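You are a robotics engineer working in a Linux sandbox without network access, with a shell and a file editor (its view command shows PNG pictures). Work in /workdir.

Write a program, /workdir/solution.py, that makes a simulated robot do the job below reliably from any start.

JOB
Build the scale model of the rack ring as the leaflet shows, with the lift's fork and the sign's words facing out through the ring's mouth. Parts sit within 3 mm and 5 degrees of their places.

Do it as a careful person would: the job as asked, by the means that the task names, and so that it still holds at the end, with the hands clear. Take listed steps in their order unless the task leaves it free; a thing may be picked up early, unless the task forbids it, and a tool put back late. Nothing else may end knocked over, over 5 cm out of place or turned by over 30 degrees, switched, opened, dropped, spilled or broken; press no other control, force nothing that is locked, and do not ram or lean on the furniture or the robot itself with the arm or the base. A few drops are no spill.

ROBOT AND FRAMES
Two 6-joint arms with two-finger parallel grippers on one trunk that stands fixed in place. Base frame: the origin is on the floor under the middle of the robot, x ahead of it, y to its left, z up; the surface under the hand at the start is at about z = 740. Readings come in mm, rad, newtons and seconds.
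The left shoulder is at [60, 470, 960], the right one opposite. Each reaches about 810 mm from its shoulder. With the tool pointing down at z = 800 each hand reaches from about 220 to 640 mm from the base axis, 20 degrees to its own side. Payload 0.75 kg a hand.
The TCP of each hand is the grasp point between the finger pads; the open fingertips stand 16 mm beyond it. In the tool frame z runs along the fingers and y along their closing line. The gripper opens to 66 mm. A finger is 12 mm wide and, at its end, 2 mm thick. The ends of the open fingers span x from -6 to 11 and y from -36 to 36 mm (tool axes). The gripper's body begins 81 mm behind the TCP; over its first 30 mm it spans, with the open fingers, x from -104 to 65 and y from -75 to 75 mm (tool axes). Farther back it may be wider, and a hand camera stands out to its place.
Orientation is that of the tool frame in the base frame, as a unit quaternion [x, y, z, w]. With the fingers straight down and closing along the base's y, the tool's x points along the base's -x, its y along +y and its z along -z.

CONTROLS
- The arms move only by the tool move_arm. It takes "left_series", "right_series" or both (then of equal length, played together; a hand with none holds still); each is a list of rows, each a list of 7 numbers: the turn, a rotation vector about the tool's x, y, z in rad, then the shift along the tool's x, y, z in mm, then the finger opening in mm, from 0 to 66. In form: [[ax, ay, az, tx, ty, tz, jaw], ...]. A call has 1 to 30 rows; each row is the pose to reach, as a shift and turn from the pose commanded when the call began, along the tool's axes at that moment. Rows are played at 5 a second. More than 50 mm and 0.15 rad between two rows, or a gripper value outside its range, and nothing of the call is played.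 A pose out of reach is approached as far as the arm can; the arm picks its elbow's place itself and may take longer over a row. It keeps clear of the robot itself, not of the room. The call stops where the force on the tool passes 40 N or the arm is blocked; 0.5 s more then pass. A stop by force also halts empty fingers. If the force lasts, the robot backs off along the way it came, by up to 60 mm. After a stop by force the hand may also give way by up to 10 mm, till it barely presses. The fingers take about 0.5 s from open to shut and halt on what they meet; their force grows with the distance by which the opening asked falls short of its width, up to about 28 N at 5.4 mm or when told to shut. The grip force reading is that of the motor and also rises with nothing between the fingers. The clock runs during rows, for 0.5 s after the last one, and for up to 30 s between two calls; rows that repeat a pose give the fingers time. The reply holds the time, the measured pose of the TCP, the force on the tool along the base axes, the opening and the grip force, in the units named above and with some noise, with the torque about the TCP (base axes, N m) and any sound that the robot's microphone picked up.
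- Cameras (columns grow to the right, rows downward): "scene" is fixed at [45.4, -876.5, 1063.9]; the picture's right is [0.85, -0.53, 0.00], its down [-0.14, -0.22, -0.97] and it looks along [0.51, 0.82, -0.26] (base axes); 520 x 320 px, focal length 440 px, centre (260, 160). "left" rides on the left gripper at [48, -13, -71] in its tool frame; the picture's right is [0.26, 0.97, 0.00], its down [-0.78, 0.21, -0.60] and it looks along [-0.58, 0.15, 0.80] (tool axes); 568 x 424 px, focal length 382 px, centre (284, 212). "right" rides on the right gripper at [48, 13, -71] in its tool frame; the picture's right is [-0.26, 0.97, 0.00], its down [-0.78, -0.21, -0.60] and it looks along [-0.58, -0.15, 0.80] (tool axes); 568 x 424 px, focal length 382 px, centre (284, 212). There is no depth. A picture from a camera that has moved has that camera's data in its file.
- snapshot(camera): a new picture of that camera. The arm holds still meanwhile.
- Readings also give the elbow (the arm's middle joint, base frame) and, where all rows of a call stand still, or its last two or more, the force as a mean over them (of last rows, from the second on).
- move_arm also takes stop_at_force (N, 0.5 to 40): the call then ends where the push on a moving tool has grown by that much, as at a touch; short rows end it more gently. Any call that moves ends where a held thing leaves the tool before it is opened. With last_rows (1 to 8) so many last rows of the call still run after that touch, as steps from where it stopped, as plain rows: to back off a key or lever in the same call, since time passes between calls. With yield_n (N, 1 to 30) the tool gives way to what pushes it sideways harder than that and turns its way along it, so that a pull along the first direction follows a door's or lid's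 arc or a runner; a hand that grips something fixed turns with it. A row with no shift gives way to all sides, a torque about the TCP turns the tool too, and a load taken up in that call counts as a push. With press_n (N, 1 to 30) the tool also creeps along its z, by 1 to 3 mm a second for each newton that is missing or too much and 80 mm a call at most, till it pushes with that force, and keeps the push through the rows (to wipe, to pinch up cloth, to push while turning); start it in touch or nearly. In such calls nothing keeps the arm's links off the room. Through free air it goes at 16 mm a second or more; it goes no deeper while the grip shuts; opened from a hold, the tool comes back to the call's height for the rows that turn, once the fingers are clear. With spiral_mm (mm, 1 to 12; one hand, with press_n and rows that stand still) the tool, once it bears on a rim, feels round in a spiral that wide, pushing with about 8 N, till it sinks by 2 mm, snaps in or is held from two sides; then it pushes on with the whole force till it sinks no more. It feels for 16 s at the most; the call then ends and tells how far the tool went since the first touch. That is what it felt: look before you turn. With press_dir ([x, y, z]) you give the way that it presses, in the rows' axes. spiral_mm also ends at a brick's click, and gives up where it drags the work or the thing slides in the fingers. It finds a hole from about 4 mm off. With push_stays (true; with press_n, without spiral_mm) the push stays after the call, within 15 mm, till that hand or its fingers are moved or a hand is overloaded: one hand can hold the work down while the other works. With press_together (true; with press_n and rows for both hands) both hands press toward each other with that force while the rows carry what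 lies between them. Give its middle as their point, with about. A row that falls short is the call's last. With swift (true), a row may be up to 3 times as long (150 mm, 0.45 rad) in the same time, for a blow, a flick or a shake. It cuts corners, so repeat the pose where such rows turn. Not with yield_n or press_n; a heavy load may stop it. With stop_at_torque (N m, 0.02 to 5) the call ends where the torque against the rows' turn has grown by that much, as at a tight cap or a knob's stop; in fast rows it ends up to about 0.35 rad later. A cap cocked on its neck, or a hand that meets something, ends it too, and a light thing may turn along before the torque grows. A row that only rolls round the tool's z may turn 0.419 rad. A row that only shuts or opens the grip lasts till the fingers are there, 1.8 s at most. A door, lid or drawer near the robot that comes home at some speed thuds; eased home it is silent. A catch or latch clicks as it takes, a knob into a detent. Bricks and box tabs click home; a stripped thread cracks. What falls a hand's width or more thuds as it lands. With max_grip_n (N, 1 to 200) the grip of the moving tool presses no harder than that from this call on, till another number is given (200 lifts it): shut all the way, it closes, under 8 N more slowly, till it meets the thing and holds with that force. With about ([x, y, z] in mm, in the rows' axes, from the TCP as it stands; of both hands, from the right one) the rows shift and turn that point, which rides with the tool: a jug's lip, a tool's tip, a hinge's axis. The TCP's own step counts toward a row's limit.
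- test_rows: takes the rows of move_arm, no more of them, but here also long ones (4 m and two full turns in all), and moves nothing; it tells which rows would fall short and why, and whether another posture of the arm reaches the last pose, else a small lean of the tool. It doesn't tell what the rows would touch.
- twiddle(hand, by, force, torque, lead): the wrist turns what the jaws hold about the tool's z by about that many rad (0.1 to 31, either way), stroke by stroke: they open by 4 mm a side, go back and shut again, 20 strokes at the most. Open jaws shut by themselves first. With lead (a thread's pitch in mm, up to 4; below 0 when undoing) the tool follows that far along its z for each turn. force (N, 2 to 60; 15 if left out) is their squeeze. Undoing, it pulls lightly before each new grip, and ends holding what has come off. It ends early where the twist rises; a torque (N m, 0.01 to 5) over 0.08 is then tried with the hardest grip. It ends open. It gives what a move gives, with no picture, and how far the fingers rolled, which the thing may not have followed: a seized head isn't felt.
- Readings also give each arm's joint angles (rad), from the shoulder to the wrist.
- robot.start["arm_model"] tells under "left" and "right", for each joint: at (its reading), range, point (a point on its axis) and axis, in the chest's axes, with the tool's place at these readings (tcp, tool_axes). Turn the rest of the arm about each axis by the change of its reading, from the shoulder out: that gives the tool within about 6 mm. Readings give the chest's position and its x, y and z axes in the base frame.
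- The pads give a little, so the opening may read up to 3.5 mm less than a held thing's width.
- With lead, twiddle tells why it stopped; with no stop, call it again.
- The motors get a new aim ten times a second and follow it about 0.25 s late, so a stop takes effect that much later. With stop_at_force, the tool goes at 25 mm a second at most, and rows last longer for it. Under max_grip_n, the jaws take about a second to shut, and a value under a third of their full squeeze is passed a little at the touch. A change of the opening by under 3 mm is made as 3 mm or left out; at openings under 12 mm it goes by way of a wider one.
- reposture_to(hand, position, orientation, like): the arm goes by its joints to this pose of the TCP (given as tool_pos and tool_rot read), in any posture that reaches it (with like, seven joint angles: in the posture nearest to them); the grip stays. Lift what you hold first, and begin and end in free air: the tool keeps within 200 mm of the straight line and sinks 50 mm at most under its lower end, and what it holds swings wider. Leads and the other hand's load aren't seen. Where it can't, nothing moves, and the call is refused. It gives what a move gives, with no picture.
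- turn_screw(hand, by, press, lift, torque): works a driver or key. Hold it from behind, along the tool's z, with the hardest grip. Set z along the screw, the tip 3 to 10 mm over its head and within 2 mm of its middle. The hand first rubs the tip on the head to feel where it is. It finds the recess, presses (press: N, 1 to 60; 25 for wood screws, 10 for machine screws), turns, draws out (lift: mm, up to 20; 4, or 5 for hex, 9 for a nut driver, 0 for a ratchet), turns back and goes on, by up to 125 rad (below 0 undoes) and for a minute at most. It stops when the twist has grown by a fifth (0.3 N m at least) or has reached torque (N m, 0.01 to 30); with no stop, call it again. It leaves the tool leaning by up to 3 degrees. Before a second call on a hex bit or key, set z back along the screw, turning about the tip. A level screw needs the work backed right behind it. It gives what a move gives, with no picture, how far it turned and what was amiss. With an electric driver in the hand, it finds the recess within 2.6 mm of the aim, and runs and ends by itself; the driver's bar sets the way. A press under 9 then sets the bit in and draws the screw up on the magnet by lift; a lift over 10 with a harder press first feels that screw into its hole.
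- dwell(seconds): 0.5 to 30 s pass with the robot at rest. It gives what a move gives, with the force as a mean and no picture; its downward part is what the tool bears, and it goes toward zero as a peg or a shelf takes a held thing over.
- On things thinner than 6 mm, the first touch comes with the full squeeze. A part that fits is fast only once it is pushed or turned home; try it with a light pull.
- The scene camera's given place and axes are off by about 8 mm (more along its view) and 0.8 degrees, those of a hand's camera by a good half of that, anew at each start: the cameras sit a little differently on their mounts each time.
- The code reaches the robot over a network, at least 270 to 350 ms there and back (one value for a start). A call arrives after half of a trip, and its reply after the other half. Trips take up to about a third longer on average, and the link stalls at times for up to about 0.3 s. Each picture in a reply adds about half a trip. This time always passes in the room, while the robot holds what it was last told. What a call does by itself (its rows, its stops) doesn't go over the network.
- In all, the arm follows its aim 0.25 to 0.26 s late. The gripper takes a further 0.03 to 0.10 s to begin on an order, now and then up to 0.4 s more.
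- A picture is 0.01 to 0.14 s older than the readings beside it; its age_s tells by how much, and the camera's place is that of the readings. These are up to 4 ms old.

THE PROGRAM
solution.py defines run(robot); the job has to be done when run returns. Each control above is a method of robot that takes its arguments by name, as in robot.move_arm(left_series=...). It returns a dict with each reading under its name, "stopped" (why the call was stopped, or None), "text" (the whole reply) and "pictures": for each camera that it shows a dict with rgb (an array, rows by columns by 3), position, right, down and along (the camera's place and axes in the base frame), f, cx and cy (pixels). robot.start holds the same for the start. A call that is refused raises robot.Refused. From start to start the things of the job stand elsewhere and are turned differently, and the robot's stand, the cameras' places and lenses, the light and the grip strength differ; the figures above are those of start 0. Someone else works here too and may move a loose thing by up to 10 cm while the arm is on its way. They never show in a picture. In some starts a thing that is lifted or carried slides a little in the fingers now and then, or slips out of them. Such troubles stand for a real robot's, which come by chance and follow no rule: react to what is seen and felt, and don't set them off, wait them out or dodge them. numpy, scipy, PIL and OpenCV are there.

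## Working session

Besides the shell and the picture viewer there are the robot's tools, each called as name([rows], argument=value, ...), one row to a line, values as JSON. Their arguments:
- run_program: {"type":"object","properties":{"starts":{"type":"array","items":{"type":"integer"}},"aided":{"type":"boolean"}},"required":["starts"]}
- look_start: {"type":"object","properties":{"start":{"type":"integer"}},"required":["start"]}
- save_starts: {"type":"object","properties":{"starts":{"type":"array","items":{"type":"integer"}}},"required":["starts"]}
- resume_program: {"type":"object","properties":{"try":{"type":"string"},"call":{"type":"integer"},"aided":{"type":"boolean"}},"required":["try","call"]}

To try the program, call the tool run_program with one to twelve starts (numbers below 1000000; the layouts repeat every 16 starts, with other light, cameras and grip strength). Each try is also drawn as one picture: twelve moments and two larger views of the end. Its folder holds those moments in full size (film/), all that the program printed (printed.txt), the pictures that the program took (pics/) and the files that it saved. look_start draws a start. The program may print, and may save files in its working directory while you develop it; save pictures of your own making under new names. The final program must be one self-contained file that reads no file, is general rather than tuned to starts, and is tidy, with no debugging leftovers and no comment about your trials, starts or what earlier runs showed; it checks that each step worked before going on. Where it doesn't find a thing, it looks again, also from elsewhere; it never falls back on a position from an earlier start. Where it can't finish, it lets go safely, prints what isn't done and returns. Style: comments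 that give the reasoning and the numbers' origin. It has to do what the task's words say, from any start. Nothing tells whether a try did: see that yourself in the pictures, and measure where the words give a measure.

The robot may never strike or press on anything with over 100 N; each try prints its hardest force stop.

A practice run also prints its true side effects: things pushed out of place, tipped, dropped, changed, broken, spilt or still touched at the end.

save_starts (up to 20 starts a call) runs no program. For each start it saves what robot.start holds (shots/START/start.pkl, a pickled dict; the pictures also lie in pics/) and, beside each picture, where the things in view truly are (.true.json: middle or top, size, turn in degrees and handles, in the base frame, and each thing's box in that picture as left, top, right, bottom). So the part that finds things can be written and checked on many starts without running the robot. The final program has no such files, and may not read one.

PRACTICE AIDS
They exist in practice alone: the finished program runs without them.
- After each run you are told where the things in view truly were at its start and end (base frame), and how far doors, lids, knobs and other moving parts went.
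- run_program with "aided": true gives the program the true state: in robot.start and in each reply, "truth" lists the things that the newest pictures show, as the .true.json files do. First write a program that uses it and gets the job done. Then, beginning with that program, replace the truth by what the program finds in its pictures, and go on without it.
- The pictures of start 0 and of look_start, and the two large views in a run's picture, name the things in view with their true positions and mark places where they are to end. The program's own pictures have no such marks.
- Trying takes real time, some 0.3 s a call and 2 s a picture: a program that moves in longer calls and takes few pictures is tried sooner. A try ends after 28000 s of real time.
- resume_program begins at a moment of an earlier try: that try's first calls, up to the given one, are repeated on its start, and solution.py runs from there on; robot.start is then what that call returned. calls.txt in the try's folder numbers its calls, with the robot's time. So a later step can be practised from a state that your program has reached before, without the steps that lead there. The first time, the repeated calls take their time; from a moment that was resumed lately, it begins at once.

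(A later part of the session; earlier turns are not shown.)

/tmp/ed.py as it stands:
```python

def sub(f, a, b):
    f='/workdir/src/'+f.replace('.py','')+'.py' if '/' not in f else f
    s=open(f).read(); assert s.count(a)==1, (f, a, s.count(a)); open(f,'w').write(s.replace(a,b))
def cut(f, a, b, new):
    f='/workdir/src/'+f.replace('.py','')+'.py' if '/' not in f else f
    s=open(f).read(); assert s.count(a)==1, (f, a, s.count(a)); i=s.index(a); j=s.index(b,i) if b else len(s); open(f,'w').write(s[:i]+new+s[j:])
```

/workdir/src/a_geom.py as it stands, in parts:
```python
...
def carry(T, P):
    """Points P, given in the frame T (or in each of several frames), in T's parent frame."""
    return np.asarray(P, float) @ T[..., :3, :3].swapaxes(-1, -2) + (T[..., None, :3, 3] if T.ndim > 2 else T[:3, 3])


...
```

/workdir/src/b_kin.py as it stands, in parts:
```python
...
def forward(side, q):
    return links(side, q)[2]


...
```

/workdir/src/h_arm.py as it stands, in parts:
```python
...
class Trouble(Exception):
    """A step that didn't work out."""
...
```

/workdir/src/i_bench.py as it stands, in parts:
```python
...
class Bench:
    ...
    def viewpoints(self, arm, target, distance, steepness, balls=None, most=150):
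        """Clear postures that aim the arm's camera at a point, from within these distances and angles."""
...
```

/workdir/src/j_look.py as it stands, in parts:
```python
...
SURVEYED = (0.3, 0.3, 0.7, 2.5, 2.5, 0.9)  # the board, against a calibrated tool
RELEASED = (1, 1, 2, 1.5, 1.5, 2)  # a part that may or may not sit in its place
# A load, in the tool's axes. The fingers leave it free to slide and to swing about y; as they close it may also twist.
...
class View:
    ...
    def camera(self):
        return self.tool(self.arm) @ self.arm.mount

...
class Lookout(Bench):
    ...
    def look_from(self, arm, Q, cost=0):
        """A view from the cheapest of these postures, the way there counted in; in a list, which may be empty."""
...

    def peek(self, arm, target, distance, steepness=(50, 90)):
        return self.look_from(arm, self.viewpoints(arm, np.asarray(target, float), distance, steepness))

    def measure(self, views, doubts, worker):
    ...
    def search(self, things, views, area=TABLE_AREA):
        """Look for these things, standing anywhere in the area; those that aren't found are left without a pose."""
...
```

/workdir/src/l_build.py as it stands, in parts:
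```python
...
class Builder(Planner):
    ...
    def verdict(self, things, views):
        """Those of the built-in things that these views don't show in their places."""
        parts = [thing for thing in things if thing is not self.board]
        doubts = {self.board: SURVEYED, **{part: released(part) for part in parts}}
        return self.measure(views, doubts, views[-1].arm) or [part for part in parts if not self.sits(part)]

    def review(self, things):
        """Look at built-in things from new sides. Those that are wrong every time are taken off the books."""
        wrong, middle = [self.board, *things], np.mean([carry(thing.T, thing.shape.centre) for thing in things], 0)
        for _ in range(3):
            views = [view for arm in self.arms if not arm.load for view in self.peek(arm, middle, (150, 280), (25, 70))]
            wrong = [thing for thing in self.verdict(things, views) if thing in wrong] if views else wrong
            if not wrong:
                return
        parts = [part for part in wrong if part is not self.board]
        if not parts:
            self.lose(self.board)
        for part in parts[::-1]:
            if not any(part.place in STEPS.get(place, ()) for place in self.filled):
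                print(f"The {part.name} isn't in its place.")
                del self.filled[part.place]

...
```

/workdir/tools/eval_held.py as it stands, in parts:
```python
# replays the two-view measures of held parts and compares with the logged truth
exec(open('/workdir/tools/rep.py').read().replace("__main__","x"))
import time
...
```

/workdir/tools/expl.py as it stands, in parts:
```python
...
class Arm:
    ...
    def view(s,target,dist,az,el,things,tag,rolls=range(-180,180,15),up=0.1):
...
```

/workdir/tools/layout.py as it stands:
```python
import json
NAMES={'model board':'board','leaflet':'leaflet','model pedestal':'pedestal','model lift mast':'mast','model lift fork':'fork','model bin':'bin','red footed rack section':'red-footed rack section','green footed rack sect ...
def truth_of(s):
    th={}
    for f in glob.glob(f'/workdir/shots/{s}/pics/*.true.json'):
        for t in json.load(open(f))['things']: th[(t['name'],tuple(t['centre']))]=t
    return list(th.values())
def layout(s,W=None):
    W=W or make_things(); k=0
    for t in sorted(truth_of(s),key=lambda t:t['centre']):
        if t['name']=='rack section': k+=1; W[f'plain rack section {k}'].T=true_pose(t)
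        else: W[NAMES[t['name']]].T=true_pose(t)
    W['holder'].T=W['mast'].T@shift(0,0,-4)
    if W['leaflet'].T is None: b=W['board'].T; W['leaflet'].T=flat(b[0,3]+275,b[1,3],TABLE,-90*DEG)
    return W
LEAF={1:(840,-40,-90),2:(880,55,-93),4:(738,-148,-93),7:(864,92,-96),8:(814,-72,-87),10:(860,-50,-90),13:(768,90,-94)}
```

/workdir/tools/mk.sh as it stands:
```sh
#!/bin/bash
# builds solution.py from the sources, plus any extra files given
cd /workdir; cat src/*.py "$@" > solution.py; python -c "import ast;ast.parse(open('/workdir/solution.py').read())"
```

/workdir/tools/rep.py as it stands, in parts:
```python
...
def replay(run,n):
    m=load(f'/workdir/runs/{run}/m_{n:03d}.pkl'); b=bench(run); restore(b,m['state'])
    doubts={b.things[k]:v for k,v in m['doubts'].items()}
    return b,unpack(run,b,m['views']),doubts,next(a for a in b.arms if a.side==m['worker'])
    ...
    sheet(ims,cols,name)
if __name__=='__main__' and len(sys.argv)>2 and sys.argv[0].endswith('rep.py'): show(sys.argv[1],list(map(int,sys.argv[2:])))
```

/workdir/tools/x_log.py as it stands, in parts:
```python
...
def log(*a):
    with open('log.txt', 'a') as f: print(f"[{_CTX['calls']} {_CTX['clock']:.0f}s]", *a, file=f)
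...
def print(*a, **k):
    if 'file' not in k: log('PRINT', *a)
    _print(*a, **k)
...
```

View /workdir/view/a.png

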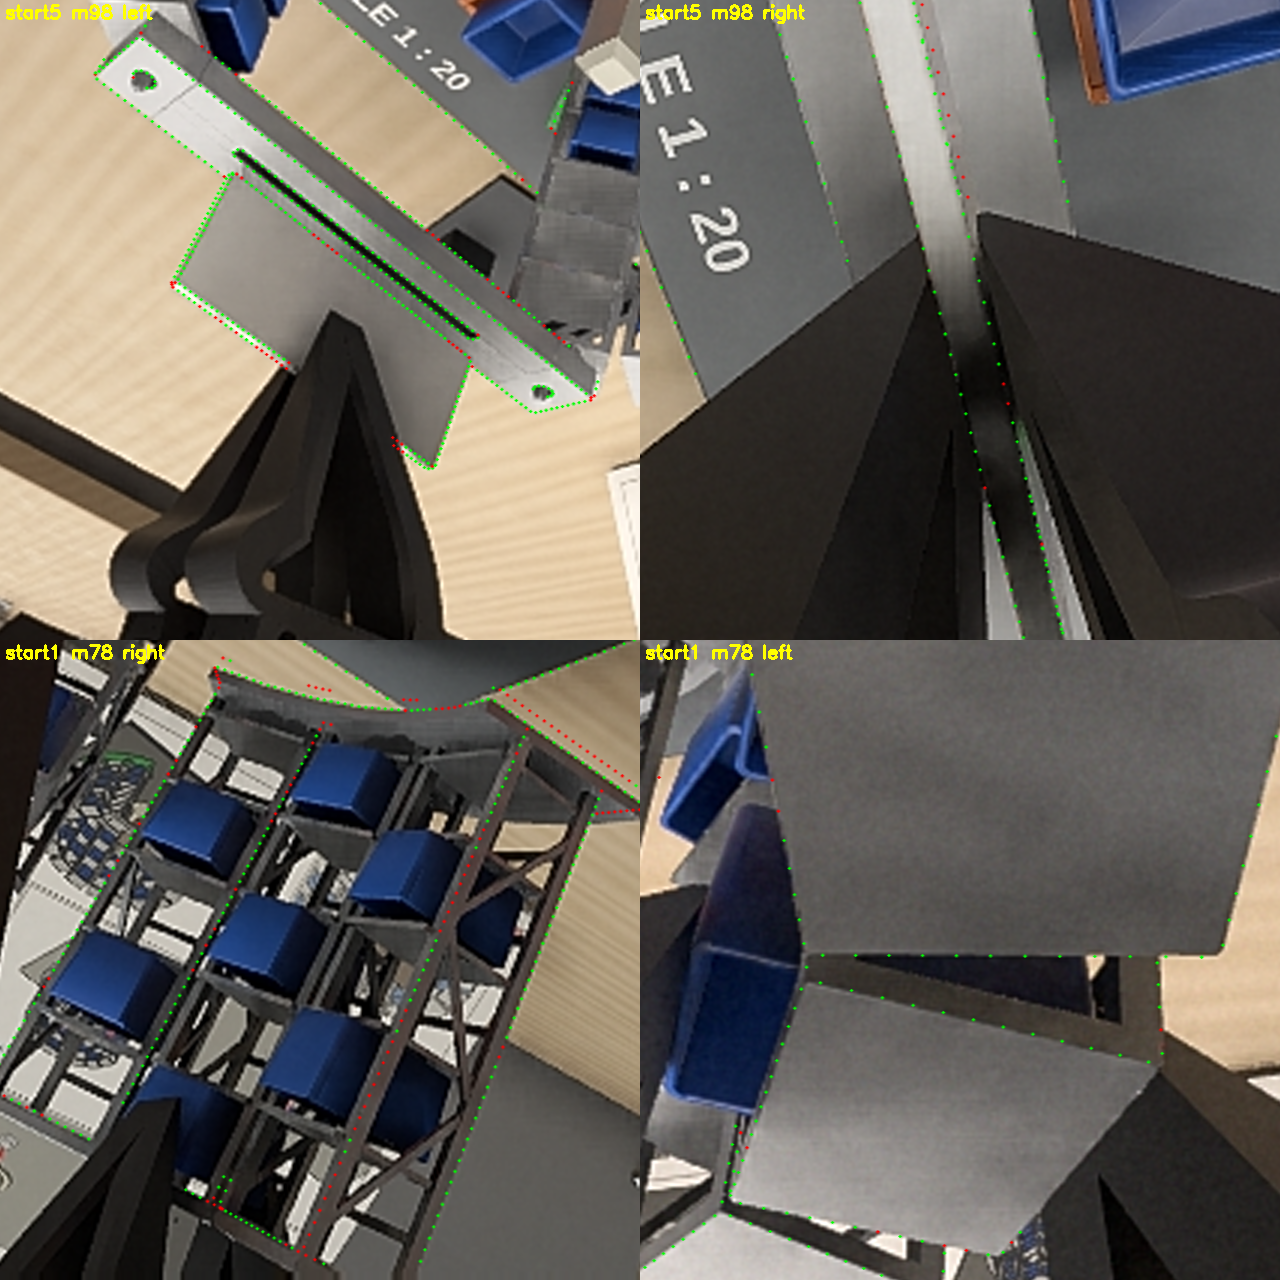

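```bash
cd /workdir; export OMP_NUM_THREADS=1 OPENBLAS_NUM_THREADS=1; python - <<'EOF'
exec(open('/tmp/ed.py').read())
sub('j_look',"RELEASED = (1, 1, 2, 1.5, 1.5, 2)","RELEASED = (2, 2, 2, 1.5, 1.5, 2.5)")
sub('j_look','''    def peek(self, arm, target, distance, steepness=(50, 90)):
        return self.look_from(arm, self.viewpoints(arm, np.asarray(target, float), distance, steepness))
''','''    def peek(self, arm, target, distance, steepness=(50, 90), earlier=()):
        """A view of a point, if possible from another side than these earlier ones."""
        Q = self.viewpoints(arm, np.asarray(target, float), distance, steepness)
        along = (forward(arm.side, Q) @ arm.mount)[:, :3, 2]
        return self.look_from(arm, Q, 4 * np.max([along @ view.camera()[:3, 2] for view in earlier], 0, initial=0))
''')
cut('l_build','''        """Look at built-in things from new sides.''',"        parts = [part for part in wrong",'''        """Look at built-in things from more and more sides. Those that stay wrong are taken off the books."""
        views, middle = [], np.mean([carry(thing.T, thing.shape.centre) for thing in things], 0)
        for _ in range(3):
            for arm in [arm for arm in self.arms if not arm.load]:
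                views += self.peek(arm, middle, (150, 280), (25, 70), views)
            if not views:
                raise Trouble("the model couldn't be looked at")
            wrong = self.verdict(things, views)
            if not wrong:
                return
''')
EOF
cat > /tmp/t43.py <<'EOF'
exec(open('/workdir/tools/rep.py').read().replace("__main__","x"))
import re,time
# replays every verdict and prints the misses
for run in sys.argv[1:]:
    L=open(f'/workdir/runs/{run}/log.txt').read().split('\n'); out=[]
    for i,l in enumerate(L[:-1]):
        m=re.search(r'\] m(\d+) ',l)
        if m and 'SITS' in L[i+1]:
            n=int(m.group(1)); b,views,doubts,w=replay(run,n); t0=time.time()
            wrong=b.verdict(list(doubts),views)
            was=[x.split('SITS ')[1].split(' False')[0] for x in L[i+1:i+5] if 'SITS' in x and ' False' in x and x.split(']')[0]==l.split(']')[0]]
            if wrong or was: out.append((n,[t.name for t in wrong],was,round(time.time()-t0)))
    print(run,out,flush=True)
EOF
python /tmp/t43.py 028_start5 028_start0 028_start1 > /tmp/o1 & python /tmp/t43.py 028_start2 028_start13 028_start7; wait; cat /tmp/o1; cat /tmp/t12.py | head -40
```

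```text
028_start2 [(119, ['sign'], [], 1)]
028_start13 [(36, ['bin'], ['bin'], 1)]
028_start7 [(138, ['tie beam'], ['tie beam'], 1), (139, [], ['tie beam'], 1), (151, ['sign'], ['sign'], 0), (152, ['sign'], ['sign'], 1), (153, ['sign'], ['sign'], 1), (154, ['sign'], ['sign'], 1)]
028_start5 [(119, ['tie beam'], ['tie beam'], 0)]
028_start0 []
028_start1 [(41, ['bin'], ['bin'], 1)]
exec(open('/workdir/tools/dev.py').read()); exec(open('/workdir/tools/layout.py').read())
import time
class R: pass
for s in map(int,sys.argv[1:]):
    r=R(); r.start=load(f'/workdir/shots/{s}/start.pkl'); b=Planner(r); layout(s,b.things); b.unseen=[]
    if s in LEAF: b.things['leaflet'].T=flat(*LEAF[s][:2],TABLE,LEAF[s][2]*DEG)
    b.table_top=ConvexHull(np.vstack([carry(t.T,t.dots)[:,:2] for t in b.known()])).equations
    out=[]; t0=time.time()
    for place in STEPS:
        c=[t for t in b.things.values() if t.seat is None and (t.name.startswith(place) or (place in('left','back','right') and t.name.startswith('plain')))]
        for t in c: t.place=place
        ms=[(b.plan(t),t) for t in c]; m,t=min(ms,key=lambda x:x[0].cost); txt=f'{place[:4]} {m.cost:.1f}'
        for k in range(3):
            txt+=' '+m.arm.side[0].upper()+str(int(np.degrees(np.arccos(-m.grasp[2,2]))))
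            if m.spot is None: break
            txt+='b' if m.spot[2,3]>745 else 't'; t.T=m.spot; m=b.plan(t)
        t.seat=seat_of(place); t.T=b.board.T@t.seat; out.append(txt)
    print(s,round(time.time()-t0),'s |',' | '.join(out),flush=True)
```

```bash
cd /workdir; export OMP_NUM_THREADS=1 OPENBLAS_NUM_THREADS=1; sed -i 's/t.seat=seat_of(place); t.T/t.base=b.board; t.seat=seat_of(place); t.T/' /tmp/t12.py; (python /tmp/t12.py 0 1 2 3 4 5 6 7 > /tmp/o1 2>&1 &  python /tmp/t12.py 8 9 10 11 12 13 14 15 > /tmp/o2 2>&1; wait); cat /tmp/o1 /tmp/o2 | sed 's/ | /|/g'
```

```text
0 6 s|pede 0.6 R22|mast 0.9 R29|fork 10.0 R37t R29|bin 3.1 R37|righ 0.9 L29|back 5.7 L7b R22|left 6.3 L7b R37|red 1.1 L37|gree 0.7 R22|tie  4.0 R37|sign 3.7 R52
1 10 s|pede 0.6 R22|mast 1.0 R29|fork 1.7 R29|bin 34.4 R45b R22|righ 5.9 L14b R22|back 4.8 L52|left 8.0 L37t L37|red 1.3 L14|gree 0.5 R22|tie  0.3 R14|sign 1.3 R22
2 9 s|pede 2.6 R45|mast 3.1 R52|fork inf L76|bin 7.8 R7b L29|righ 6.6 L14b R37|back 4.7 L52|left 6.4 L22t L29|red 0.3 L7|gree 3.7 R37|tie  1.5 R37|sign 3.9 R37
3 7 s|pede 1.9 R37|mast 2.2 R45|fork 6.1 R7b L14|bin 7.9 R29b L14|righ 3.0 L37|back 1.4 L29|left 0.1 L7|red 0.0 L0|gree 2.8 R22|tie  1.2 R37|sign 1.4 R37
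4 5 s|pede 0.1 R7|mast 0.1 R14|fork 1.2 R7|bin 2.1 R7|righ 3.0 R37|back 3.0 L45|left 1.0 L29|red 2.4 L22|gree 0.0 R7|tie  0.0 R0|sign 0.2 R7
5 6 s|pede 0.0 R7|mast 0.1 R7|fork 1.3 R0|bin 8.1 R7b R7|righ 1.2 L37|back 0.3 L14|left 3.0 L45|red 1.0 L22|gree 0.1 R14|tie  0.0 R0|sign 0.2 R7
6 6 s|pede 0.7 R29|mast 0.8 R29|fork 2.4 R37|bin 5.1 R29|righ 5.4 L7b R22|back 1.9 L29|left 0.2 L14|red 0.0 L0|gree 0.4 R7|tie  0.4 R22|sign 0.6 R22
7 8 s|pede 2.9 R45|mast 5.7 R59|fork 8.0 R7b L45|bin 7.5 R59|righ 7.3 L14b R37|back 11.0 L14t L59|left 2.2 L22|red 0.7 L14|gree 4.2 R45|tie  1.8 R45|sign 4.1 R37
8 12 s|pede 0.8 R29|mast 1.3 R29|fork 3.4 R29|bin 2.8 R29|righ 4.7 R52|back 5.3 L52|left 50.0 L46t L29|red 0.9 L7|gree 0.4 R0|tie  29.2 R7t R22|sign 2.0 R29
9 7 s|pede 0.5 R22|mast 0.8 R29|fork 3.0 R29|bin 2.5 R22|righ 5.5 L7b R22|back 2.5 L37|left 0.5 L22|red 0.3 L7|gree 0.2 R0|tie  0.3 R14|sign 0.5 R22
10 8 s|pede 0.7 R29|mast 1.2 R29|fork 1.9 R29|bin 2.6 R29|righ 6.0 L14b R29|back 7.5 L67|left 6.6 L7t L37|red 2.3 L29|gree 1.6 R14|tie  0.4 R22|sign 1.4 R22
11 7 s|pede 0.7 R29|mast 1.0 R29|fork 3.3 R29|bin 2.6 R29|righ 4.2 R45|back 2.1 L29|left 0.6 L14|red 0.6 L14|gree 0.2 R7|tie  0.4 R22|sign 0.6 R22
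12 5 s|pede 0.3 R14|mast 0.4 R22|fork 1.2 R22|bin 2.1 R14|righ 2.8 R45|back 7.7 L22b R37|left 10.0 L45t L37|red 3.2 L37|gree 2.2 R29|tie  0.1 R7|sign 0.9 R14
13 6 s|pede 0.6 R22|mast 0.8 R29|fork 2.0 R29|bin 2.8 R22|righ 5.5 L7b R22|back 3.1 L45|left 0.7 L29|red 0.3 L7|gree 0.6 R14|tie  0.3 R22|sign 0.6 R22
14 8 s|pede 0.5 R22|mast 0.8 R22|fork 9.9 R29b R22|bin 2.3 R22|righ 6.4 L29b R22|back 9.0 L0t R37|left 3.4 L45|red 6.5 L22b R29|gree 0.8 R14|tie  0.2 R14|sign 1.0 R22
15 6 s|pede 1.9 R37|mast 2.5 R52|fork 2.2 L37|bin 7.3 R14b L7|righ 5.2 L37|back 1.6 L14|left 1.0 L0|red 0.0 L0|gree 2.3 R29|tie  1.3 R37|sign 3.1 R29
```

```bash
cd /workdir; tools/mk.sh tools/x_log.py; rm -rf keep/src_033; cp -r src keep/src_033; du -sh runs; df -h /workdir | tail -1
```

```text
1.9G	runs
/dev/vda        252G  3.4G   78G   5% /
```

run_program(starts=[24,25,26,27,28,30,31,17], aided=true)

```text
start 24: the program ran to its end; ended at 1011 s after 580 calls; force stops 0; side effects: none; picture: runs/033_start24/film.png
truly, at the start (base frame, mm): model board middle [487.0, -18.0, 750.0], turned -92.0 degrees; red footed rack section middle [545.0, 445.0, 800.0], turned -159.0 degrees; rack section middle [397.0, 240.0, 794.0], turned -106.0 degrees; rack section middle [546.0, 252.0, 794.0], turned -110.0 degrees; rack section middle [735.0, 231.0, 794.0], turned -93.0 degrees; green footed rack section middle [564.0, -516.0, 800.0], turned 2.0 degrees; model pedestal middle [540.0, -376.0, 753.0], turned 26.0 degrees; model lift mast middle [557.0, -230.0, 788.0], turned -90.0 degrees; model lift fork middle [383.0, -385.0, 749.0], turned -76.0 degrees; model bin middle [484.0, -275.0, 748.0], turned -5.0 degrees; model tie beam middle [674.0, -448.0, 744.0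], turned 93.0 degrees; model sign middle [619.0, -230.0, 760.0], turned -90.0 degrees
truly, at the end (base frame, mm): model board middle [487.0, -18.0, 750.0], turned -92.0 degrees; red footed rack section middle [545.0, 445.0, 800.0], turned -159.0 degrees; rack section middle [535.0, -107.0, 806.0], turned -152.0 degrees; rack section middle [587.0, -22.0, 806.0], turned -91.0 degrees; rack section middle [532.0, 178.0, 765.0], turned 44.0 degrees; green footed rack section middle [564.0, -516.0, 800.0], turned 2.0 degrees; model pedestal middle [488.0, -18.0, 765.0], turned -2.0 degrees; model lift mast middle [486.0, -18.0, 807.0], turned -2.0 degrees; model lift fork middle [464.0, -17.0, 809.0], turned -92.0 degrees; model bin middle [449.0, -15.0, 809.0], turned -93.0 degrees; model tie beam middle [674.0, -448.0, 744.0], turned 93.0 degrees; model sign middle [619.0, -230.0, 760.0], turned -90.0 degrees
Trouble: the fingers didn't get round the plain rack section 2.
Trouble: the left arm was stopped: stopped in row 30 (left hand): the held thing left the tool; the commanded pose is now the measured one.
Trouble: no grasp brings the plain rack section 3 to its place.
Trouble: no grasp brings the plain rack section 3 to its place.
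Trouble: no grasp brings the plain rack section 3 to its place.
Trouble: no grasp brings the plain rack section 3 to its place.
Trouble: no grasp brings the plain rack section 3 to its place.
Trouble: no grasp brings the plain rack section 3 to its place.
Trouble: no grasp brings the plain rack section 3 to its place.
Trouble: no grasp brings the plain rack section 3 to its place.
Trouble: no grasp brings the plain rack section 3 to its place.
Trouble: no grasp brings the plain rack section 3 to its place.
Trouble: no grasp brings the plain rack section 3 to its place.
Trouble: no grasp brings the plain rack section 3 to its place.
Trouble: no grasp brings the plain rack section 3 to its place.
Gave up: it took too many tries. Not done: left, red, green, tie beam, sign.

start 25: the program ran to its end; ended at 1339 s after 811 calls; force stops 0; side effects: none; picture: runs/033_start25/film.png
truly, at the start (base frame, mm): model board middle [443.0, -12.0, 750.0], turned -90.0 degrees; red footed rack section middle [324.0, 468.0, 800.0], turned -155.0 degrees; rack section middle [269.0, 215.0, 794.0], turned 133.0 degrees; rack section middle [387.0, 261.0, 794.0], turned -93.0 degrees; rack section middle [534.0, 312.0, 794.0], turned -72.0 degrees; green footed rack section middle [573.0, -426.0, 800.0], turned 59.0 degrees; model pedestal middle [320.0, -291.0, 753.0], turned 176.0 degrees; model lift mast middle [457.0, -230.0, 788.0], turned -90.0 degrees; model lift fork middle [608.0, -295.0, 749.0], turned 145.0 degrees; model bin middle [311.0, -198.0, 748.0], turned -121.0 degrees; model tie beam middle [367.0, -445.0, 744.0], turned 71.0 degrees; model sign middle [519.0, -230.0, 760.0], turned -90.0 degrees; leaflet middle [705.0, 24.0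, 873.0], turned -92.0 degrees
truly, at the end (base frame, mm): model board middle [444.0, -12.0, 750.0], turned -90.0 degrees; red footed rack section middle [394.0, 75.0, 812.0], turned 30.0 degrees; rack section middle [494.0, 75.0, 806.0], turned -30.0 degrees; rack section middle [544.0, -12.0, 806.0], turned -90.0 degrees; rack section middle [494.0, -98.0, 806.0], turned -150.0 degrees; green footed rack section middle [394.0, -98.0, 812.0], turned 150.0 degrees; model pedestal middle [444.0, -12.0, 765.0], turned -90.0 degrees; model lift mast middle [442.0, -11.0, 807.0], turned -90.0 degrees; model lift fork middle [420.0, -11.0, 809.0], turned -90.0 degrees; model bin middle [406.0, -11.0, 809.0], turned 90.0 degrees; model tie beam middle [364.0, -11.0, 864.0], turned -90.0 degrees; model sign middle [364.0, -10.0, 878.0], turned -90.0 degrees
The model is built.

start 26: the program ran to its end; ended at 1372 s after 873 calls; force stops 0; side effects: none; picture: runs/033_start26/film.png
truly, at the start (base frame, mm): model board middle [510.0, -50.0, 750.0], turned -90.0 degrees; red footed rack section middle [394.0, 338.0, 800.0], turned -94.0 degrees; rack section middle [342.0, 188.0, 794.0], turned -31.0 degrees; rack section middle [603.0, 372.0, 794.0], turned -84.0 degrees; rack section middle [537.0, 224.0, 794.0], turned -154.0 degrees; green footed rack section middle [674.0, -399.0, 800.0], turned 44.0 degrees; model pedestal middle [353.0, -330.0, 753.0], turned 113.0 degrees; model lift mast middle [557.0, -280.0, 788.0], turned -90.0 degrees; model lift fork middle [390.0, -250.0, 749.0], turned -130.0 degrees; model bin middle [462.0, -281.0, 748.0], turned -153.0 degrees; model tie beam middle [439.0, -461.0, 744.0],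 turned 78.0 degrees; model sign middle [619.0, -280.0, 760.0], turned -90.0 degrees
truly, at the end (base frame, mm): model board middle [510.0, -50.0, 750.0], turned -90.0 degrees; red footed rack section middle [460.0, 37.0, 812.0], turned 30.0 degrees; rack section middle [560.0, -136.0, 806.0], turned -150.0 degrees; rack section middle [610.0, -50.0, 806.0], turned -90.0 degrees; rack section middle [561.0, 37.0, 806.0], turned -30.0 degrees; green footed rack section middle [461.0, -137.0, 812.0], turned 149.0 degrees; model pedestal middle [510.0, -50.0, 765.0], turned 0.0 degrees; model lift mast middle [509.0, -50.0, 807.0], turned -180.0 degrees; model lift fork middle [486.0, -50.0, 809.0], turned -90.0 degrees; model bin middle [471.0, -51.0, 809.0], turned 90.0 degrees; model tie beam middle [431.0, -49.0, 864.0], turned -90.0 degrees; model sign middle [431.0, -48.0, 878.0], turned -90.0 degrees
The model is built.

start 27: the program ran to its end; ended at 1383 s after 849 calls; force stops 0; side effects: none; picture: runs/033_start27/film.png
truly, at the start (base frame, mm): model board middle [439.0, 6.0, 750.0], turned -85.0 degrees; red footed rack section middle [620.0, 352.0, 800.0], turned 61.0 degrees; rack section middle [291.0, 262.0, 794.0], turned -93.0 degrees; rack section middle [329.0, 414.0, 794.0], turned -13.0 degrees; rack section middle [443.0, 275.0, 794.0], turned -2.0 degrees; green footed rack section middle [474.0, -411.0, 800.0], turned -96.0 degrees; model pedestal middle [375.0, -191.0, 753.0], turned 155.0 degrees; model lift mast middle [457.0, -230.0, 788.0], turned -90.0 degrees; model lift fork middle [651.0, -395.0, 749.0], turned -150.0 degrees; model bin middle [296.0, -255.0, 748.0], turned -154.0 degrees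; model tie beam middle [332.0, -461.0, 744.0], turned -41.0 degrees; model sign middle [519.0, -230.0, 760.0], turned -90.0 degrees; leaflet middle [708.0, -85.0, 873.0], turned -90.0 degrees
truly, at the end (base frame, mm): model board middle [440.0, 7.0, 750.0], turned -85.0 degrees; red footed rack section middle [383.0, 89.0, 812.0], turned 35.0 degrees; rack section middle [497.0, -75.0, 806.0], turned -145.0 degrees; rack section middle [483.0, 97.0, 806.0], turned -26.0 degrees; rack section middle [540.0, 15.0, 806.0], turned -86.0 degrees; green footed rack section middle [397.0, -84.0, 812.0], turned 154.0 degrees; model pedestal middle [440.0, 7.0, 765.0], turned -84.0 degrees; model lift mast middle [438.0, 7.0, 807.0], turned -84.0 degrees; model lift fork middle [416.0, 4.0, 809.0], turned -84.0 degrees; model bin middle [401.0, 2.0, 809.0], turned 97.0 degrees; model tie beam middle [361.0, 1.0, 864.0], turned -85.0 degrees; model sign middle [361.0, 2.0, 878.0], turned -85.0 degrees
The model is built.

start 28: the program ran to its end; ended at 1108 s after 619 calls; force stops 0; side effects: none; picture: runs/033_start28/film.png
truly, at the start (base frame, mm): model board middle [481.0, -101.0, 750.0], turned -96.0 degrees; red footed rack section middle [482.0, 314.0, 800.0], turned 138.0 degrees; rack section middle [379.0, 168.0, 794.0], turned -67.0 degrees; rack section middle [496.0, 162.0, 794.0], turned -88.0 degrees; rack section middle [640.0, 167.0, 794.0], turned 93.0 degrees; green footed rack section middle [704.0, -437.0, 800.0], turned -106.0 degrees; model pedestal middle [352.0, -317.0, 753.0], turned 64.0 degrees; model lift mast middle [557.0, -330.0, 788.0], turned -90.0 degrees; model lift fork middle [565.0, -447.0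, 749.0], turned -160.0 degrees; model bin middle [429.0, -346.0, 748.0], turned 125.0 degrees; model tie beam middle [558.0, -539.0, 744.0], turned -9.0 degrees; model sign middle [619.0, -330.0, 760.0], turned -90.0 degrees
truly, at the end (base frame, mm): model board middle [481.0, -101.0, 750.0], turned -96.0 degrees; red footed rack section middle [482.0, 314.0, 800.0], turned 138.0 degrees; rack section middle [521.0, -192.0, 806.0], turned -156.0 degrees; rack section middle [683.0, -136.0, 762.0], turned -97.0 degrees; rack section middle [640.0, 167.0, 794.0], turned 93.0 degrees; green footed rack section middle [704.0, -437.0, 800.0], turned -106.0 degrees; model lift mast middle [480.0, -100.0, 807.0], turned -96.0 degrees; model lift fork middle [458.0, -98.0, 809.0], turned -96.0 degrees; model bin middle [444.0, -97.0, 809.0], turned -96.0 degrees; model tie beam middle [558.0, -539.0, 744.0], turned -9.0 degrees; model sign middle [619.0, -330.0, 760.0], turned -90.0 degrees
The plain rack section 1 isn't in its place.
Trouble: the plain rack section 1 isn't where it was.
Gave up: the plain rack section 1 wasn't found. Not done: back, left, red, green, tie beam, sign.

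start 30: the program ran to its end; ended at 1546 s after 987 calls; force stops 0; side effects: none; picture: runs/033_start30/film.png
truly, at the start (base frame, mm): model board middle [522.0, -103.0, 750.0], turned -93.0 degrees; red footed rack section middle [531.0, 318.0, 800.0], turned -155.0 degrees; rack section middle [399.0, 131.0, 794.0], turned 120.0 degrees; rack section middle [520.0, 159.0, 794.0], turned -107.0 degrees; rack section middle [652.0, 232.0, 794.0], turned -90.0 degrees; green footed rack section middle [663.0, -535.0, 800.0], turned -14.0 degrees; model pedestal middle [357.0, -353.0, 753.0], turned -57.0 degrees; model lift mast middle [557.0, -330.0, 788.0], turned -90.0 degrees; model lift fork middle [723.0, -445.0, 749.0], turned -2.0 degrees; model bin middle [493.0, -315.0, 748.0], turned 3.0 degrees; model tie beam middle [487.0, -552.0, 744.0], turned -89.0 degrees; model sign middle [619.0, -330.0, 760.0], turned -90.0 degrees
truly, at the end (base frame, mm): model board middle [522.0, -103.0, 750.0], turned -93.0 degrees; red footed rack section middle [478.0, -13.0, 812.0], turned 27.0 degrees; rack section middle [622.0, -108.0, 806.0], turned -94.0 degrees; rack section middle [567.0, -193.0, 806.0], turned -153.0 degrees; rack section middle [578.0, -20.0, 806.0], turned -33.0 degrees; green footed rack section middle [468.0, -186.0, 812.0], turned 146.0 degrees; model pedestal middle [523.0, -103.0, 765.0], turned 177.0 degrees; model lift mast middle [521.0, -102.0, 807.0], turned 177.0 degrees; model lift fork middle [499.0, -101.0, 809.0], turned -93.0 degrees; model bin middle [484.0, -100.0, 809.0], turned -93.0 degrees; model tie beam middle [443.0, -97.0, 864.0], turned 87.0 degrees; model sign middle [443.0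, -97.0, 878.0], turned -94.0 degrees
Trouble: the fingers didn't get round the plain rack section 2.
The model is built.

start 31: the program ran to its end; ended at 1638 s after 1019 calls; force stops 0; side effects: none; picture: runs/033_start31/film.png
truly, at the start (base frame, mm): model board middle [435.0, 97.0, 750.0], turned -89.0 degrees; red footed rack section middle [485.0, 558.0, 800.0], turned -50.0 degrees; rack section middle [429.0, 349.0, 794.0], turned -19.0 degrees; rack section middle [334.0, 507.0, 794.0], turned -112.0 degrees; rack section middle [585.0, 330.0, 794.0], turned -174.0 degrees; green footed rack section middle [463.0, -420.0, 800.0], turned 95.0 degrees; model pedestal middle [461.0, -218.0, 753.0], turned 29.0 degrees; model lift mast middle [507.0, -130.0, 788.0], turned -90.0 degrees; model lift fork middle [298.0, -133.0, 749.0], turned -144.0 degrees; model bin middle [434.0, -117.0, 748.0], turned 65.0 degrees; model tie beam middle [370.0, -150.0, 744.0], turned 85.0 degrees; model sign middle [569.0, -130.0, 760.0], turned -90.0 degrees
truly, at the end (base frame, mm): model board middle [435.0, 97.0, 750.0], turned -89.0 degrees; red footed rack section middle [384.0, 183.0, 812.0], turned 31.0 degrees; rack section middle [535.0, 99.0, 806.0], turned -89.0 degrees; rack section middle [487.0, 12.0, 806.0], turned -149.0 degrees; rack section middle [483.0, 185.0, 806.0], turned -29.0 degrees; green footed rack section middle [387.0, 10.0, 812.0], turned 151.0 degrees; model pedestal middle [436.0, 97.0, 765.0], turned 91.0 degrees; model lift mast middle [434.0, 97.0, 807.0], turned -89.0 degrees; model lift fork middle [412.0, 96.0, 809.0], turned -89.0 degrees; model bin middle [396.0, 97.0, 809.0], turned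 90.0 degrees; model tie beam middle [356.0, 97.0, 864.0], turned 91.0 degrees; model sign middle [356.0, 97.0, 878.0], turned -89.0 degrees
Trouble: no clear way for the left arm.
Trouble: no clear way for the left arm.
The model is built.

start 17: the program ran to its end; ended at 1474 s after 953 calls; force stops 0; side effects: none; picture: runs/033_start17/film.png
truly, at the start (base frame, mm): model board middle [483.0, -40.0, 750.0], turned -90.0 degrees; red footed rack section middle [459.0, 390.0, 800.0], turned 104.0 degrees; rack section middle [381.0, 197.0, 794.0], turned 159.0 degrees; rack section middle [523.0, 181.0, 794.0], turned -86.0 degrees; rack section middle [668.0, 302.0, 794.0], turned 103.0 degrees; green footed rack section middle [662.0, -394.0, 800.0], turned 167.0 degrees; model pedestal middle [476.0, -268.0, 753.0], turned 25.0 degrees; model lift mast middle [557.0, -280.0, 788.0], turned -90.0 degrees; model lift fork middle [381.0, -249.0, 749.0], turned 141.0 degrees; model bin middle [670.0, -149.0, 748.0], turned 164.0 degrees; model tie beam middle [400.0, -421.0, 744.0], turned -34.0 degrees; model sign middle [619.0, -280.0, 760.0], turned -90.0 degrees
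truly, at the end (base frame, mm): model board middle [483.0, -40.0, 750.0], turned -90.0 degrees; red footed rack section middle [433.0, 47.0, 812.0], turned 30.0 degrees; rack section middle [583.0, -40.0, 806.0], turned -90.0 degrees; rack section middle [532.0, -127.0, 806.0], turned -149.0 degrees; rack section middle [533.0, 46.0, 806.0], turned -30.0 degrees; green footed rack section middle [433.0, -127.0, 812.0], turned 149.0 degrees; model pedestal middle [482.0, -40.0, 765.0], turned 90.0 degrees; model lift mast middle [481.0, -40.0, 807.0], turned -90.0 degrees; model lift fork middle [459.0, -39.0, 809.0], turned -90.0 degrees; model tie beam middle [404.0, -39.0, 864.0], turned -90.0 degrees; model sign middle [404.0, -38.0, 878.0], turned -90.0 degrees
The model is built.
```

```bash
cd /workdir; grep END runs/033*/log.txt; awk '/ADVANCE back/{f=1} f' runs/033_start28/log.txt | grep -v "glide miss\|creep \[" | cut -c1-230 | head -70
```

```text
runs/033_start17/log.txt:[953 1473s] END real 1568 s 200 pictures
runs/033_start24/log.txt:[580 1011s] END real 1010 s 127 pictures
runs/033_start25/log.txt:[811 1339s] END real 1362 s 183 pictures
runs/033_start26/log.txt:[873 1371s] END real 1460 s 192 pictures
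runs/033_start27/log.txt:[849 1383s] END real 1487 s 186 pictures
runs/033_start28/log.txt:[619 1108s] END real 1027 s 144 pictures
runs/033_start30/log.txt:[987 1546s] END real 1630 s 202 pictures
runs/033_start31/log.txt:[1019 1638s] END real 1847 s 209 pictures
[425 725s] ======== ADVANCE back
[425 725s] PICK plain rack section 1 left cost 7.9 lean 8 at [500.11 160.49 740.47] spot [380. 140. 740.]
[427 739s]   travel left to [501.17 172.64 900.57] miss [-0.21 -0.03  0.26  0.48  0.39 -0.53] width 43.0
[429 741s] m44  plain ra 177/0.84 [-0.28  0.11 -0.37 -1.24 -0.47  0.05]
[432 744s] m45  plain ra 175/0.83 182/0.85 [ 0.05  0.01 -0.02 -0.02  0.16  0.05]
[435 749s]    slide [-0. -0. -2.] -> [ 0.28  0.09 -2.28] F [0.8, -1.0, 0.5] z 854.9
[435 749s]   poised [0.03 0.07 0.04 0.44 0.37 8.26]
[438 752s]   home_in depth 0 True creeps 3 off [-0.57  0.5  -0.15  0.63 -0.88 -0.66]
[439 755s]   grip [37.4 31.4 25.4  0.   0. ] width 29.1 force 20.9 moved [-0.02 -0.06 -0.01  0.36 -0.21  0.2 ]
[442 758s] m46  plain ra 173/0.79 [-0.01  0.13  0.07  0.23  0.06 -0.07]
[442 758s] SET DOWN plain rack section 1 [380.   0. 752.]
[443 763s]   travel left to [377.39   3.03 902.59] miss [ 0.08  0.34 -0.35 -3.13 -0.85 -0.12] width 29.1
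[445 764s] m47  board 75/0.87 [ 0.24  0.09  0.1  -0.13 -1.45  0.01] | plain ra 173/0.83 [-0.05 -0.03 -0.01  0.04 -0.09  0.02]
[447 768s]    slide [-0.21 -0.19 -5.  ] -> [ 0.01 -0.35 -5.71] F [0.6, -0.9, 1.3] z 755.0
[448 769s]    slide [-0.11 -0.04 -2.99] -> [ 0.42  0.03 -2.05] F [0.6, -1.1, 1.6] z 752.9
[449 770s]    slide [-0.61 -0.1  -2.  ] -> [ 0.12 -0.08 -0.09] F [1.8, -1.2, 7.5] z 752.9
[450 772s]    slide [-0.65  0.03 -2.  ] -> [ 0.45 -0.67 -0.42] F [1.4, -2.7, 11.3] z 752.5
[451 773s]    slide [-1.46  0.9  -2.  ] -> [ 0.11 -0.08 -0.22] F [2.9, -2.3, 10.5] z 752.3
[451 773s]   lowered to 0.37378386653790585
[452 775s]   grip [28.4 34.4 43.4 43.4] width 43.6 force 0.0 moved [-0.28 -0.22 -0.    0.79 -1.31  1.04]
[453 777s] ======== ADVANCE back
[453 777s] PICK plain rack section 1 right cost 2.2 lean 38 at [382.39  -1.77 752.  ] spot None
[454 781s]   travel left to [ 330.69  399.2  1011.85] miss [-0.03 -0.04  0.16  0.69 -0.3   1.85] width 43.6
[455 787s]   travel right to [383.65 -37.86 905.33] miss [ 0.49 -0.27  0.11  0.13  1.31  1.59] width 43.7
[457 788s] m48  plain ra 133/0.83 [ 0.04  0.04 -0.18  0.28  1.77  0.01]
[460 792s] m49  plain ra 131/0.77 132/0.86 [-0.05 -0.11 -0.06  0.16 -0.5  -0.21]
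[463 797s]    slide [-0. -0. -2.] -> [-0.11  0.22 -2.03] F [1.0, 0.6, 1.6] z 869.9
[463 797s]   poised [ 0.23  0.31  0.12 -1.71  0.56  9.99]
[468 803s]   home_in depth 0 True creeps 5 off [ 0.15  0.21  0.09 -0.51 -0.67  0.36]
[469 806s]   grip [37.4 31.4 25.4  0.   0. ] width 30.1 force 20.5 moved [-0.06  0.25  0.28 -1.31  0.08  0.03]
[472 810s] m50  plain ra 141/0.80 [ 0.05 -0.71 -0.08  1.59  0.57  0.61]
[472 810s] INSERT plain rack section 1 back
[473 818s]   travel right to [ 606.66 -122.58  902.6 ] miss [-0.02 -0.16  0.44  0.55 -1.04  2.73] width 30.1
[475 820s] m51  board 13/0.88 [-0.15 -0.09 -0.09  1.86 -0.77 -0.42] | plain ra 141/0.82 [ 0.   -0.14  0.16  0.23  0.09 -0.03]
[476 825s]   travel left to [466.28 -48.97 874.12] miss [ 0.14 -0.38 -0.25 -1.66 -1.5   0.5 ] width 65.6
[482 831s] m52  board 220/0.52 12/0.87 [ 0.13 -0.15  0.18 -0.97  0.69 -0.54] | plain ra 216/0.59 141/0.83 [-0.05 -0.23  0.02  0.46 -0.06  0.01]
[488 839s] m53  board 144/0.56 53/0.85 [-0.13 -0.04 -0.08 -0.44 -0.    0.21] | plain ra 214/0.59 140/0.82 [ 0.    0.    0.06 -0.04 -0.05  0.04]
[491 844s]    slide [-0. -0. -2.] -> [ 1.43 -0.39 -2.2 ] F [-9.0, -4.2, 0.5] z 771.5
[491 844s]   poised [ 0.45  0.49 -0.05 -2.    2.97 12.87]
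[495 847s] m54  board 151/0.50 42/0.87 [ 0.03 -0.01 -0.09  0.02  0.09 -0.06] | plain ra 217/0.60 140/0.81 [ 0.02 -0.04 -0.    0.08 -0.01  0.02]
[506 861s]   home_in depth 2.5 True creeps 11 off [ 0.56  0.53 -0.21  0.19 -0.36 -3.58]
[507 862s]    slide [ 0.    0.   -3.42] -> [-0.36 -0.26 -1.85] F [6.8, 4.3, -1.0] z 753.2
[508 863s]    slide [ 0.27  0.13 -2.  ] -> [ 0.14 -0.03 -0.16] F [3.2, 2.4, -0.1] z 753.0
[509 864s]    slide [ 0.05  0.05 -2.  ] -> [ 0.48 -0.11  0.05] F [2.7, 0.8, 0.4] z 753.1
[510 865s]    slide [-0.03  0.05 -2.  ] -> [-0.1   0.03 -0.3 ] F [4.6, 1.9, 0.5] z 752.8
[510 865s]   lowered to 1.2426679940531358
[511 868s]   grip [28.4 34.4 43.4 43.4] width 43.3 force 0.2 moved [ 0.07  0.03 -0.03 -0.09  0.07  0.17]
[516 873s] m55 AMISS ['plain rack section 1'] board 136/0.52 89/0.85 [0. 0. 0. 0. 0. 0.] | plain ra 247/0.17 131/0.08 [0. 0. 0. 0. 0. 0.]
[517 877s]   travel left to [502.99 -52.56 872.33] miss [ 0.03 -0.26 -0.05  1.5   1.5   0.77] width 65.6
[520 882s]   travel right to [ 543.95 -260.65  892.93] miss [ 0.01 -0.04  0.13 -1.2   0.5   0.24] width 66.0
[522 883s] m56 AMISS ['plain rack section 1'] board 65/0.41 140/0.64 [0. 0. 0. 0. 0. 0.] | plain ra 238/0.18 147/0.17 [0. 0. 0. 0. 0. 0.]
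[523 891s]   travel left to [587.65   9.08 915.97] miss [-0.01 -0.26 -0.11 -0.47  0.54  0.71] width 65.6
[526 897s]   travel right to [ 619.27 -184.8   969.99] miss [ 0.18 -0.17 -0.17 -0.8   0.18  2.64] width 66.0
[528 898s] m57 AMISS ['plain rack section 1'] board 65/0.41 140/0.64 180/0.56 328/0.76 [0. 0. 0. 0. 0. 0.] | plain ra 238/0.18 147/0.17 192/0.17 219/0.12 [0. 0. 0. 0. 0. 0.]
[529 906s]   travel left to [566.13 -45.78 904.48] miss [-0.09  0.    0.01  0.01 -2.71  1.22] width 65.6
[532 910s]   travel right to [ 610.98 -248.39  946.84] miss [ 0.14 -0.16  0.15  0.68  0.79 -0.03] width 66.0
[534 911s] m58 AMISS ['plain rack section 1'] board 65/0.41 140/0.64 180/0.56 328/0.76 160/0.49 240/0.78 [0. 0. 0. 0. 0. 0.] | plain ra 238/0.18 147/0.17 192/0.17 219/0.12 218/0.10 176/0.05 [0. 0. 0. 0. 0. 0.]
[534 911s] PRINT The plain rack section 1 isn't in its place.
[534 911s] ======== ADVANCE back
[534 911s] PICK plain rack section 1 right cost 3.2 lean 38 at [ 584.42 -115.37  752.77] spot None
[535 923s]   travel left to [ 329.25  399.2  1009.88] miss [-0.28  0.    0.27 -0.75 -0.3  -0.12] width 65.6
[536 927s]   travel right to [ 577.25 -152.52  907.34] miss [ 0.15 -0.36  0.31 -0.95  1.48  3.27] width 43.0
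[538 928s] m59 AMISS ['plain rack section 1'] plain ra 129/0.10 [0. 0. 0. 0. 0. 0.]
[539 931s] PRINT Trouble: the plain rack section 1 isn't where it was.
[540 934s]   travel right to [ 441.22 -242.42 1032.02] miss [ 0.06  0.04  0.02 -1.77  1.46  0.39] width 66.0
[543 939s]   travel right to [ 528.47 -297.99 1007.5 ] miss [ 0.36  0.05 -0.1   0.54  0.59  1.17] width 66.0
[546 945s]   travel right to [ 332.3  -399.4  1012.73] miss [ 0.15 -0.53 -0.02  2.3   0.1   2.73] width 66.0
[547 949s]   travel left to [ 310.65   18.53 1014.26] miss [ 0.18  0.08 -0.18 -1.31 -0.52 -0.96] width 65.6
[550 953s]   travel left to [376.19  20.39 979.82] miss [-0.13 -0.15  0.45  3.61  0.18  0.66] width 65.6
[553 962s]   travel left to [ 328.09  398.74 1010.18] miss [-0.12  0.14  0.06 -1.91 -0.76  0.18] width 65.6
```

```bash
cd /workdir; awk '/ADVANCE left/{f=1} f' runs/033_start24/log.txt | grep -v "glide miss\|creep \[" | cut -c1-330 | head -22
```

```text
[516 840s] ======== ADVANCE left
[516 840s] PICK plain rack section 3 left cost 49.8 lean 47 at [732.5  232.12 740.51] spot [480. 200. 740.]
[517 853s]   travel left to [701.71 308.54 886.58] miss [ 0.09 -0.56 -0.3   0.97  0.56  1.97] width 43.7
[519 854s] m57  plain ra 141/0.83 [-0.01 -0.11 -0.2   0.69  0.65 -1.  ]
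[522 858s] m58  plain ra 140/0.83 159/0.80 [-0.13 -0.1  -0.06  0.15 -0.24  0.02]
[525 863s]    slide [-0. -0. -2.] -> [-0.32 -0.19 -2.63] F [-0.4, 0.6, 1.4] z 856.0
[525 863s]   poised [ 0.06 -0.34  0.14  1.    0.29 10.49]
[529 868s]   home_in depth 0 True creeps 4 off [-0.51 -0.06 -0.16 -0.28 -0.35  0.19]
[530 870s]   grip [37.4 31.4 25.4  0.   0. ] width 23.7 force 28.3 moved [-0.09  0.26  0.11 -0.29 -0.09 -0.03]
[531 872s]   grip [31.4 43.4 43.4] width 43.9 force 0.0 moved [ 0.07  0.03 -0.09 -0.26 -0.14  0.02]
[533 873s] m59  plain ra 146/0.83 [-0.07 -0.08  3.75 -2.97 -1.45 -0.06]
[536 877s]    slide [-0. -0. -2.] -> [ 0.12 -0.59 -0.19] F [9.7, -1.2, -0.8] z 865.7
[536 877s]   poised [ 0.21 -0.31  0.07  0.73  1.34 10.84]
[543 885s]   home_in depth 0 True creeps 7 off [ 1.01 -0.55 -0.16  0.33 -0.04  0.37]
[544 887s]   grip [30.4 24.4 18.4  0.   0. ] width 23.3 force 27.7 moved [-0.04  0.02  0.05  0.07 -0.09  0.28]
[547 891s] m60  plain ra 125/0.84 [ 1.22  1.12  5.86  2.3   2.46 -1.  ]
[547 891s] INSERT plain rack section 3 left
[548 896s]   travel right to [ 330.84 -400.26 1011.44] miss [-0.35 -0.35 -0.57  0.84 -0.76  1.44] width 65.5
[550 914s] STOPPED move_arm clock: 913.7
left_tool_pos: [433.9, 96.8, 974.3]
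left_tool_rot: [0.897, -0.111, 0.424, -0.057]
left_contact_force: [0.9, -1.4, 0.5]
```

```bash
cd /workdir; export OMP_NUM_THREADS=1 OPENBLAS_NUM_THREADS=1; awk '/m54 /{f=1} f' runs/033_start28/log.txt | cut -c1-200 | head -22;  python tools/rep.py 033_start28 54 55
```

```text
[495 847s] m54  board 151/0.50 42/0.87 [ 0.03 -0.01 -0.09  0.02  0.09 -0.06] | plain ra 217/0.60 140/0.81 [ 0.02 -0.04 -0.    0.08 -0.01  0.02]
[496 850s]     creep [-0.28 -0.76  9.88] -> [-1.36  0.11  1.28] F [-5.6, -3.7, -2.3] [ 0.16  0.46  0.29 -2.03  1.82 14.55]
[497 851s]     creep [-4.36 -2.24 -3.32] -> [-1.67 -1.96 -7.26] F [9.5, 5.0, -1.9] [-0.29  0.12 -0.11  0.88 -0.43  7.14]
[498 852s]     creep [ 0.   0.  -4.2] -> [-1.13 -0.76 -4.44] F [10.1, 5.1, -1.2] [-0.27  0.05 -0.21  1.92 -1.44  2.69]
[499 853s]     creep [-3.    6.76 -2.56] -> [ 0.83  0.87 -1.18] F [6.2, 2.2, -1.6] [ 0.02  0.19 -0.53  0.79 -0.14  1.6 ]
[500 854s]     creep [-0.2   0.88 -2.2 ] -> [-0.32  2.21 -0.13] F [7.0, 4.0, -1.2] [ 0.29  0.25 -0.51 -1.49 -0.19  1.56]
[501 855s]     creep [ 3.12 -6.6   0.16] -> [-0.85 -0.48  0.27] F [5.7, 3.7, -1.0] [ 0.14  0.24 -0.24 -0.98 -1.29  1.78]
[502 856s]     creep [ 0.88 -1.36 -1.96] -> [ 1.53 -2.78 -0.02] F [4.2, 0.5, -1.2] [ 0.27  0.31 -0.25  1.49  0.79  1.8 ]
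[503 858s]     creep [-3.48  6.44  1.84] -> [-0.63  1.08  0.06] F [3.1, 0.5, -1.3] [ 0.14  0.3  -0.33  0.51 -0.19  1.82]
[504 859s]     creep [ 2.56 -4.96 -9.  ] -> [ 0.71  0.78 -0.83] F [4.6, 1.8, 1.6] [ 0.68  0.59 -0.17 -0.92  1.42  1.18]
[505 860s]     creep [-2.24  3.28  7.36] -> [-0.72 -0.41 -1.82] F [5.0, 2.1, -1.1] [ 0.51  0.53 -0.25 -0.29  0.45 -0.7 ]
[506 861s]     creep [ 0.16 -4.36 -4.96] -> [-0.95 -0.39 -2.89] F [9.3, 4.6, -0.6] [ 0.56  0.53 -0.21  0.19 -0.36 -3.58]
[506 861s]   home_in depth 2.5 True creeps 11 off [ 0.56  0.53 -0.21  0.19 -0.36 -3.58]
[507 862s]    slide [ 0.    0.   -3.42] -> [-0.36 -0.26 -1.85] F [6.8, 4.3, -1.0] z 753.2
[508 863s]    slide [ 0.27  0.13 -2.  ] -> [ 0.14 -0.03 -0.16] F [3.2, 2.4, -0.1] z 753.0
[509 864s]    slide [ 0.05  0.05 -2.  ] -> [ 0.48 -0.11  0.05] F [2.7, 0.8, 0.4] z 753.1
[510 865s]    slide [-0.03  0.05 -2.  ] -> [-0.1   0.03 -0.3 ] F [4.6, 1.9, 0.5] z 752.8
[510 865s]   lowered to 1.2426679940531358
[511 868s]   grip [28.4 34.4 43.4 43.4] width 43.3 force 0.2 moved [ 0.07  0.03 -0.03 -0.09  0.07  0.17]
[512 869s]   glide miss [ 0.27  0.19  0.05  1.01 -0.45 -0.4 ]
[516 873s] m55 AMISS ['plain rack section 1'] board 136/0.52 89/0.85 [0. 0. 0. 0. 0. 0.] | plain ra 247/0.17 131/0.08 [0. 0. 0. 0. 0. 0.]
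[517 877s]   travel left to [502.99 -52.56 872.33] miss [ 0.03 -0.26 -0.05  1.5   1.5   0.77] width 65.6
```

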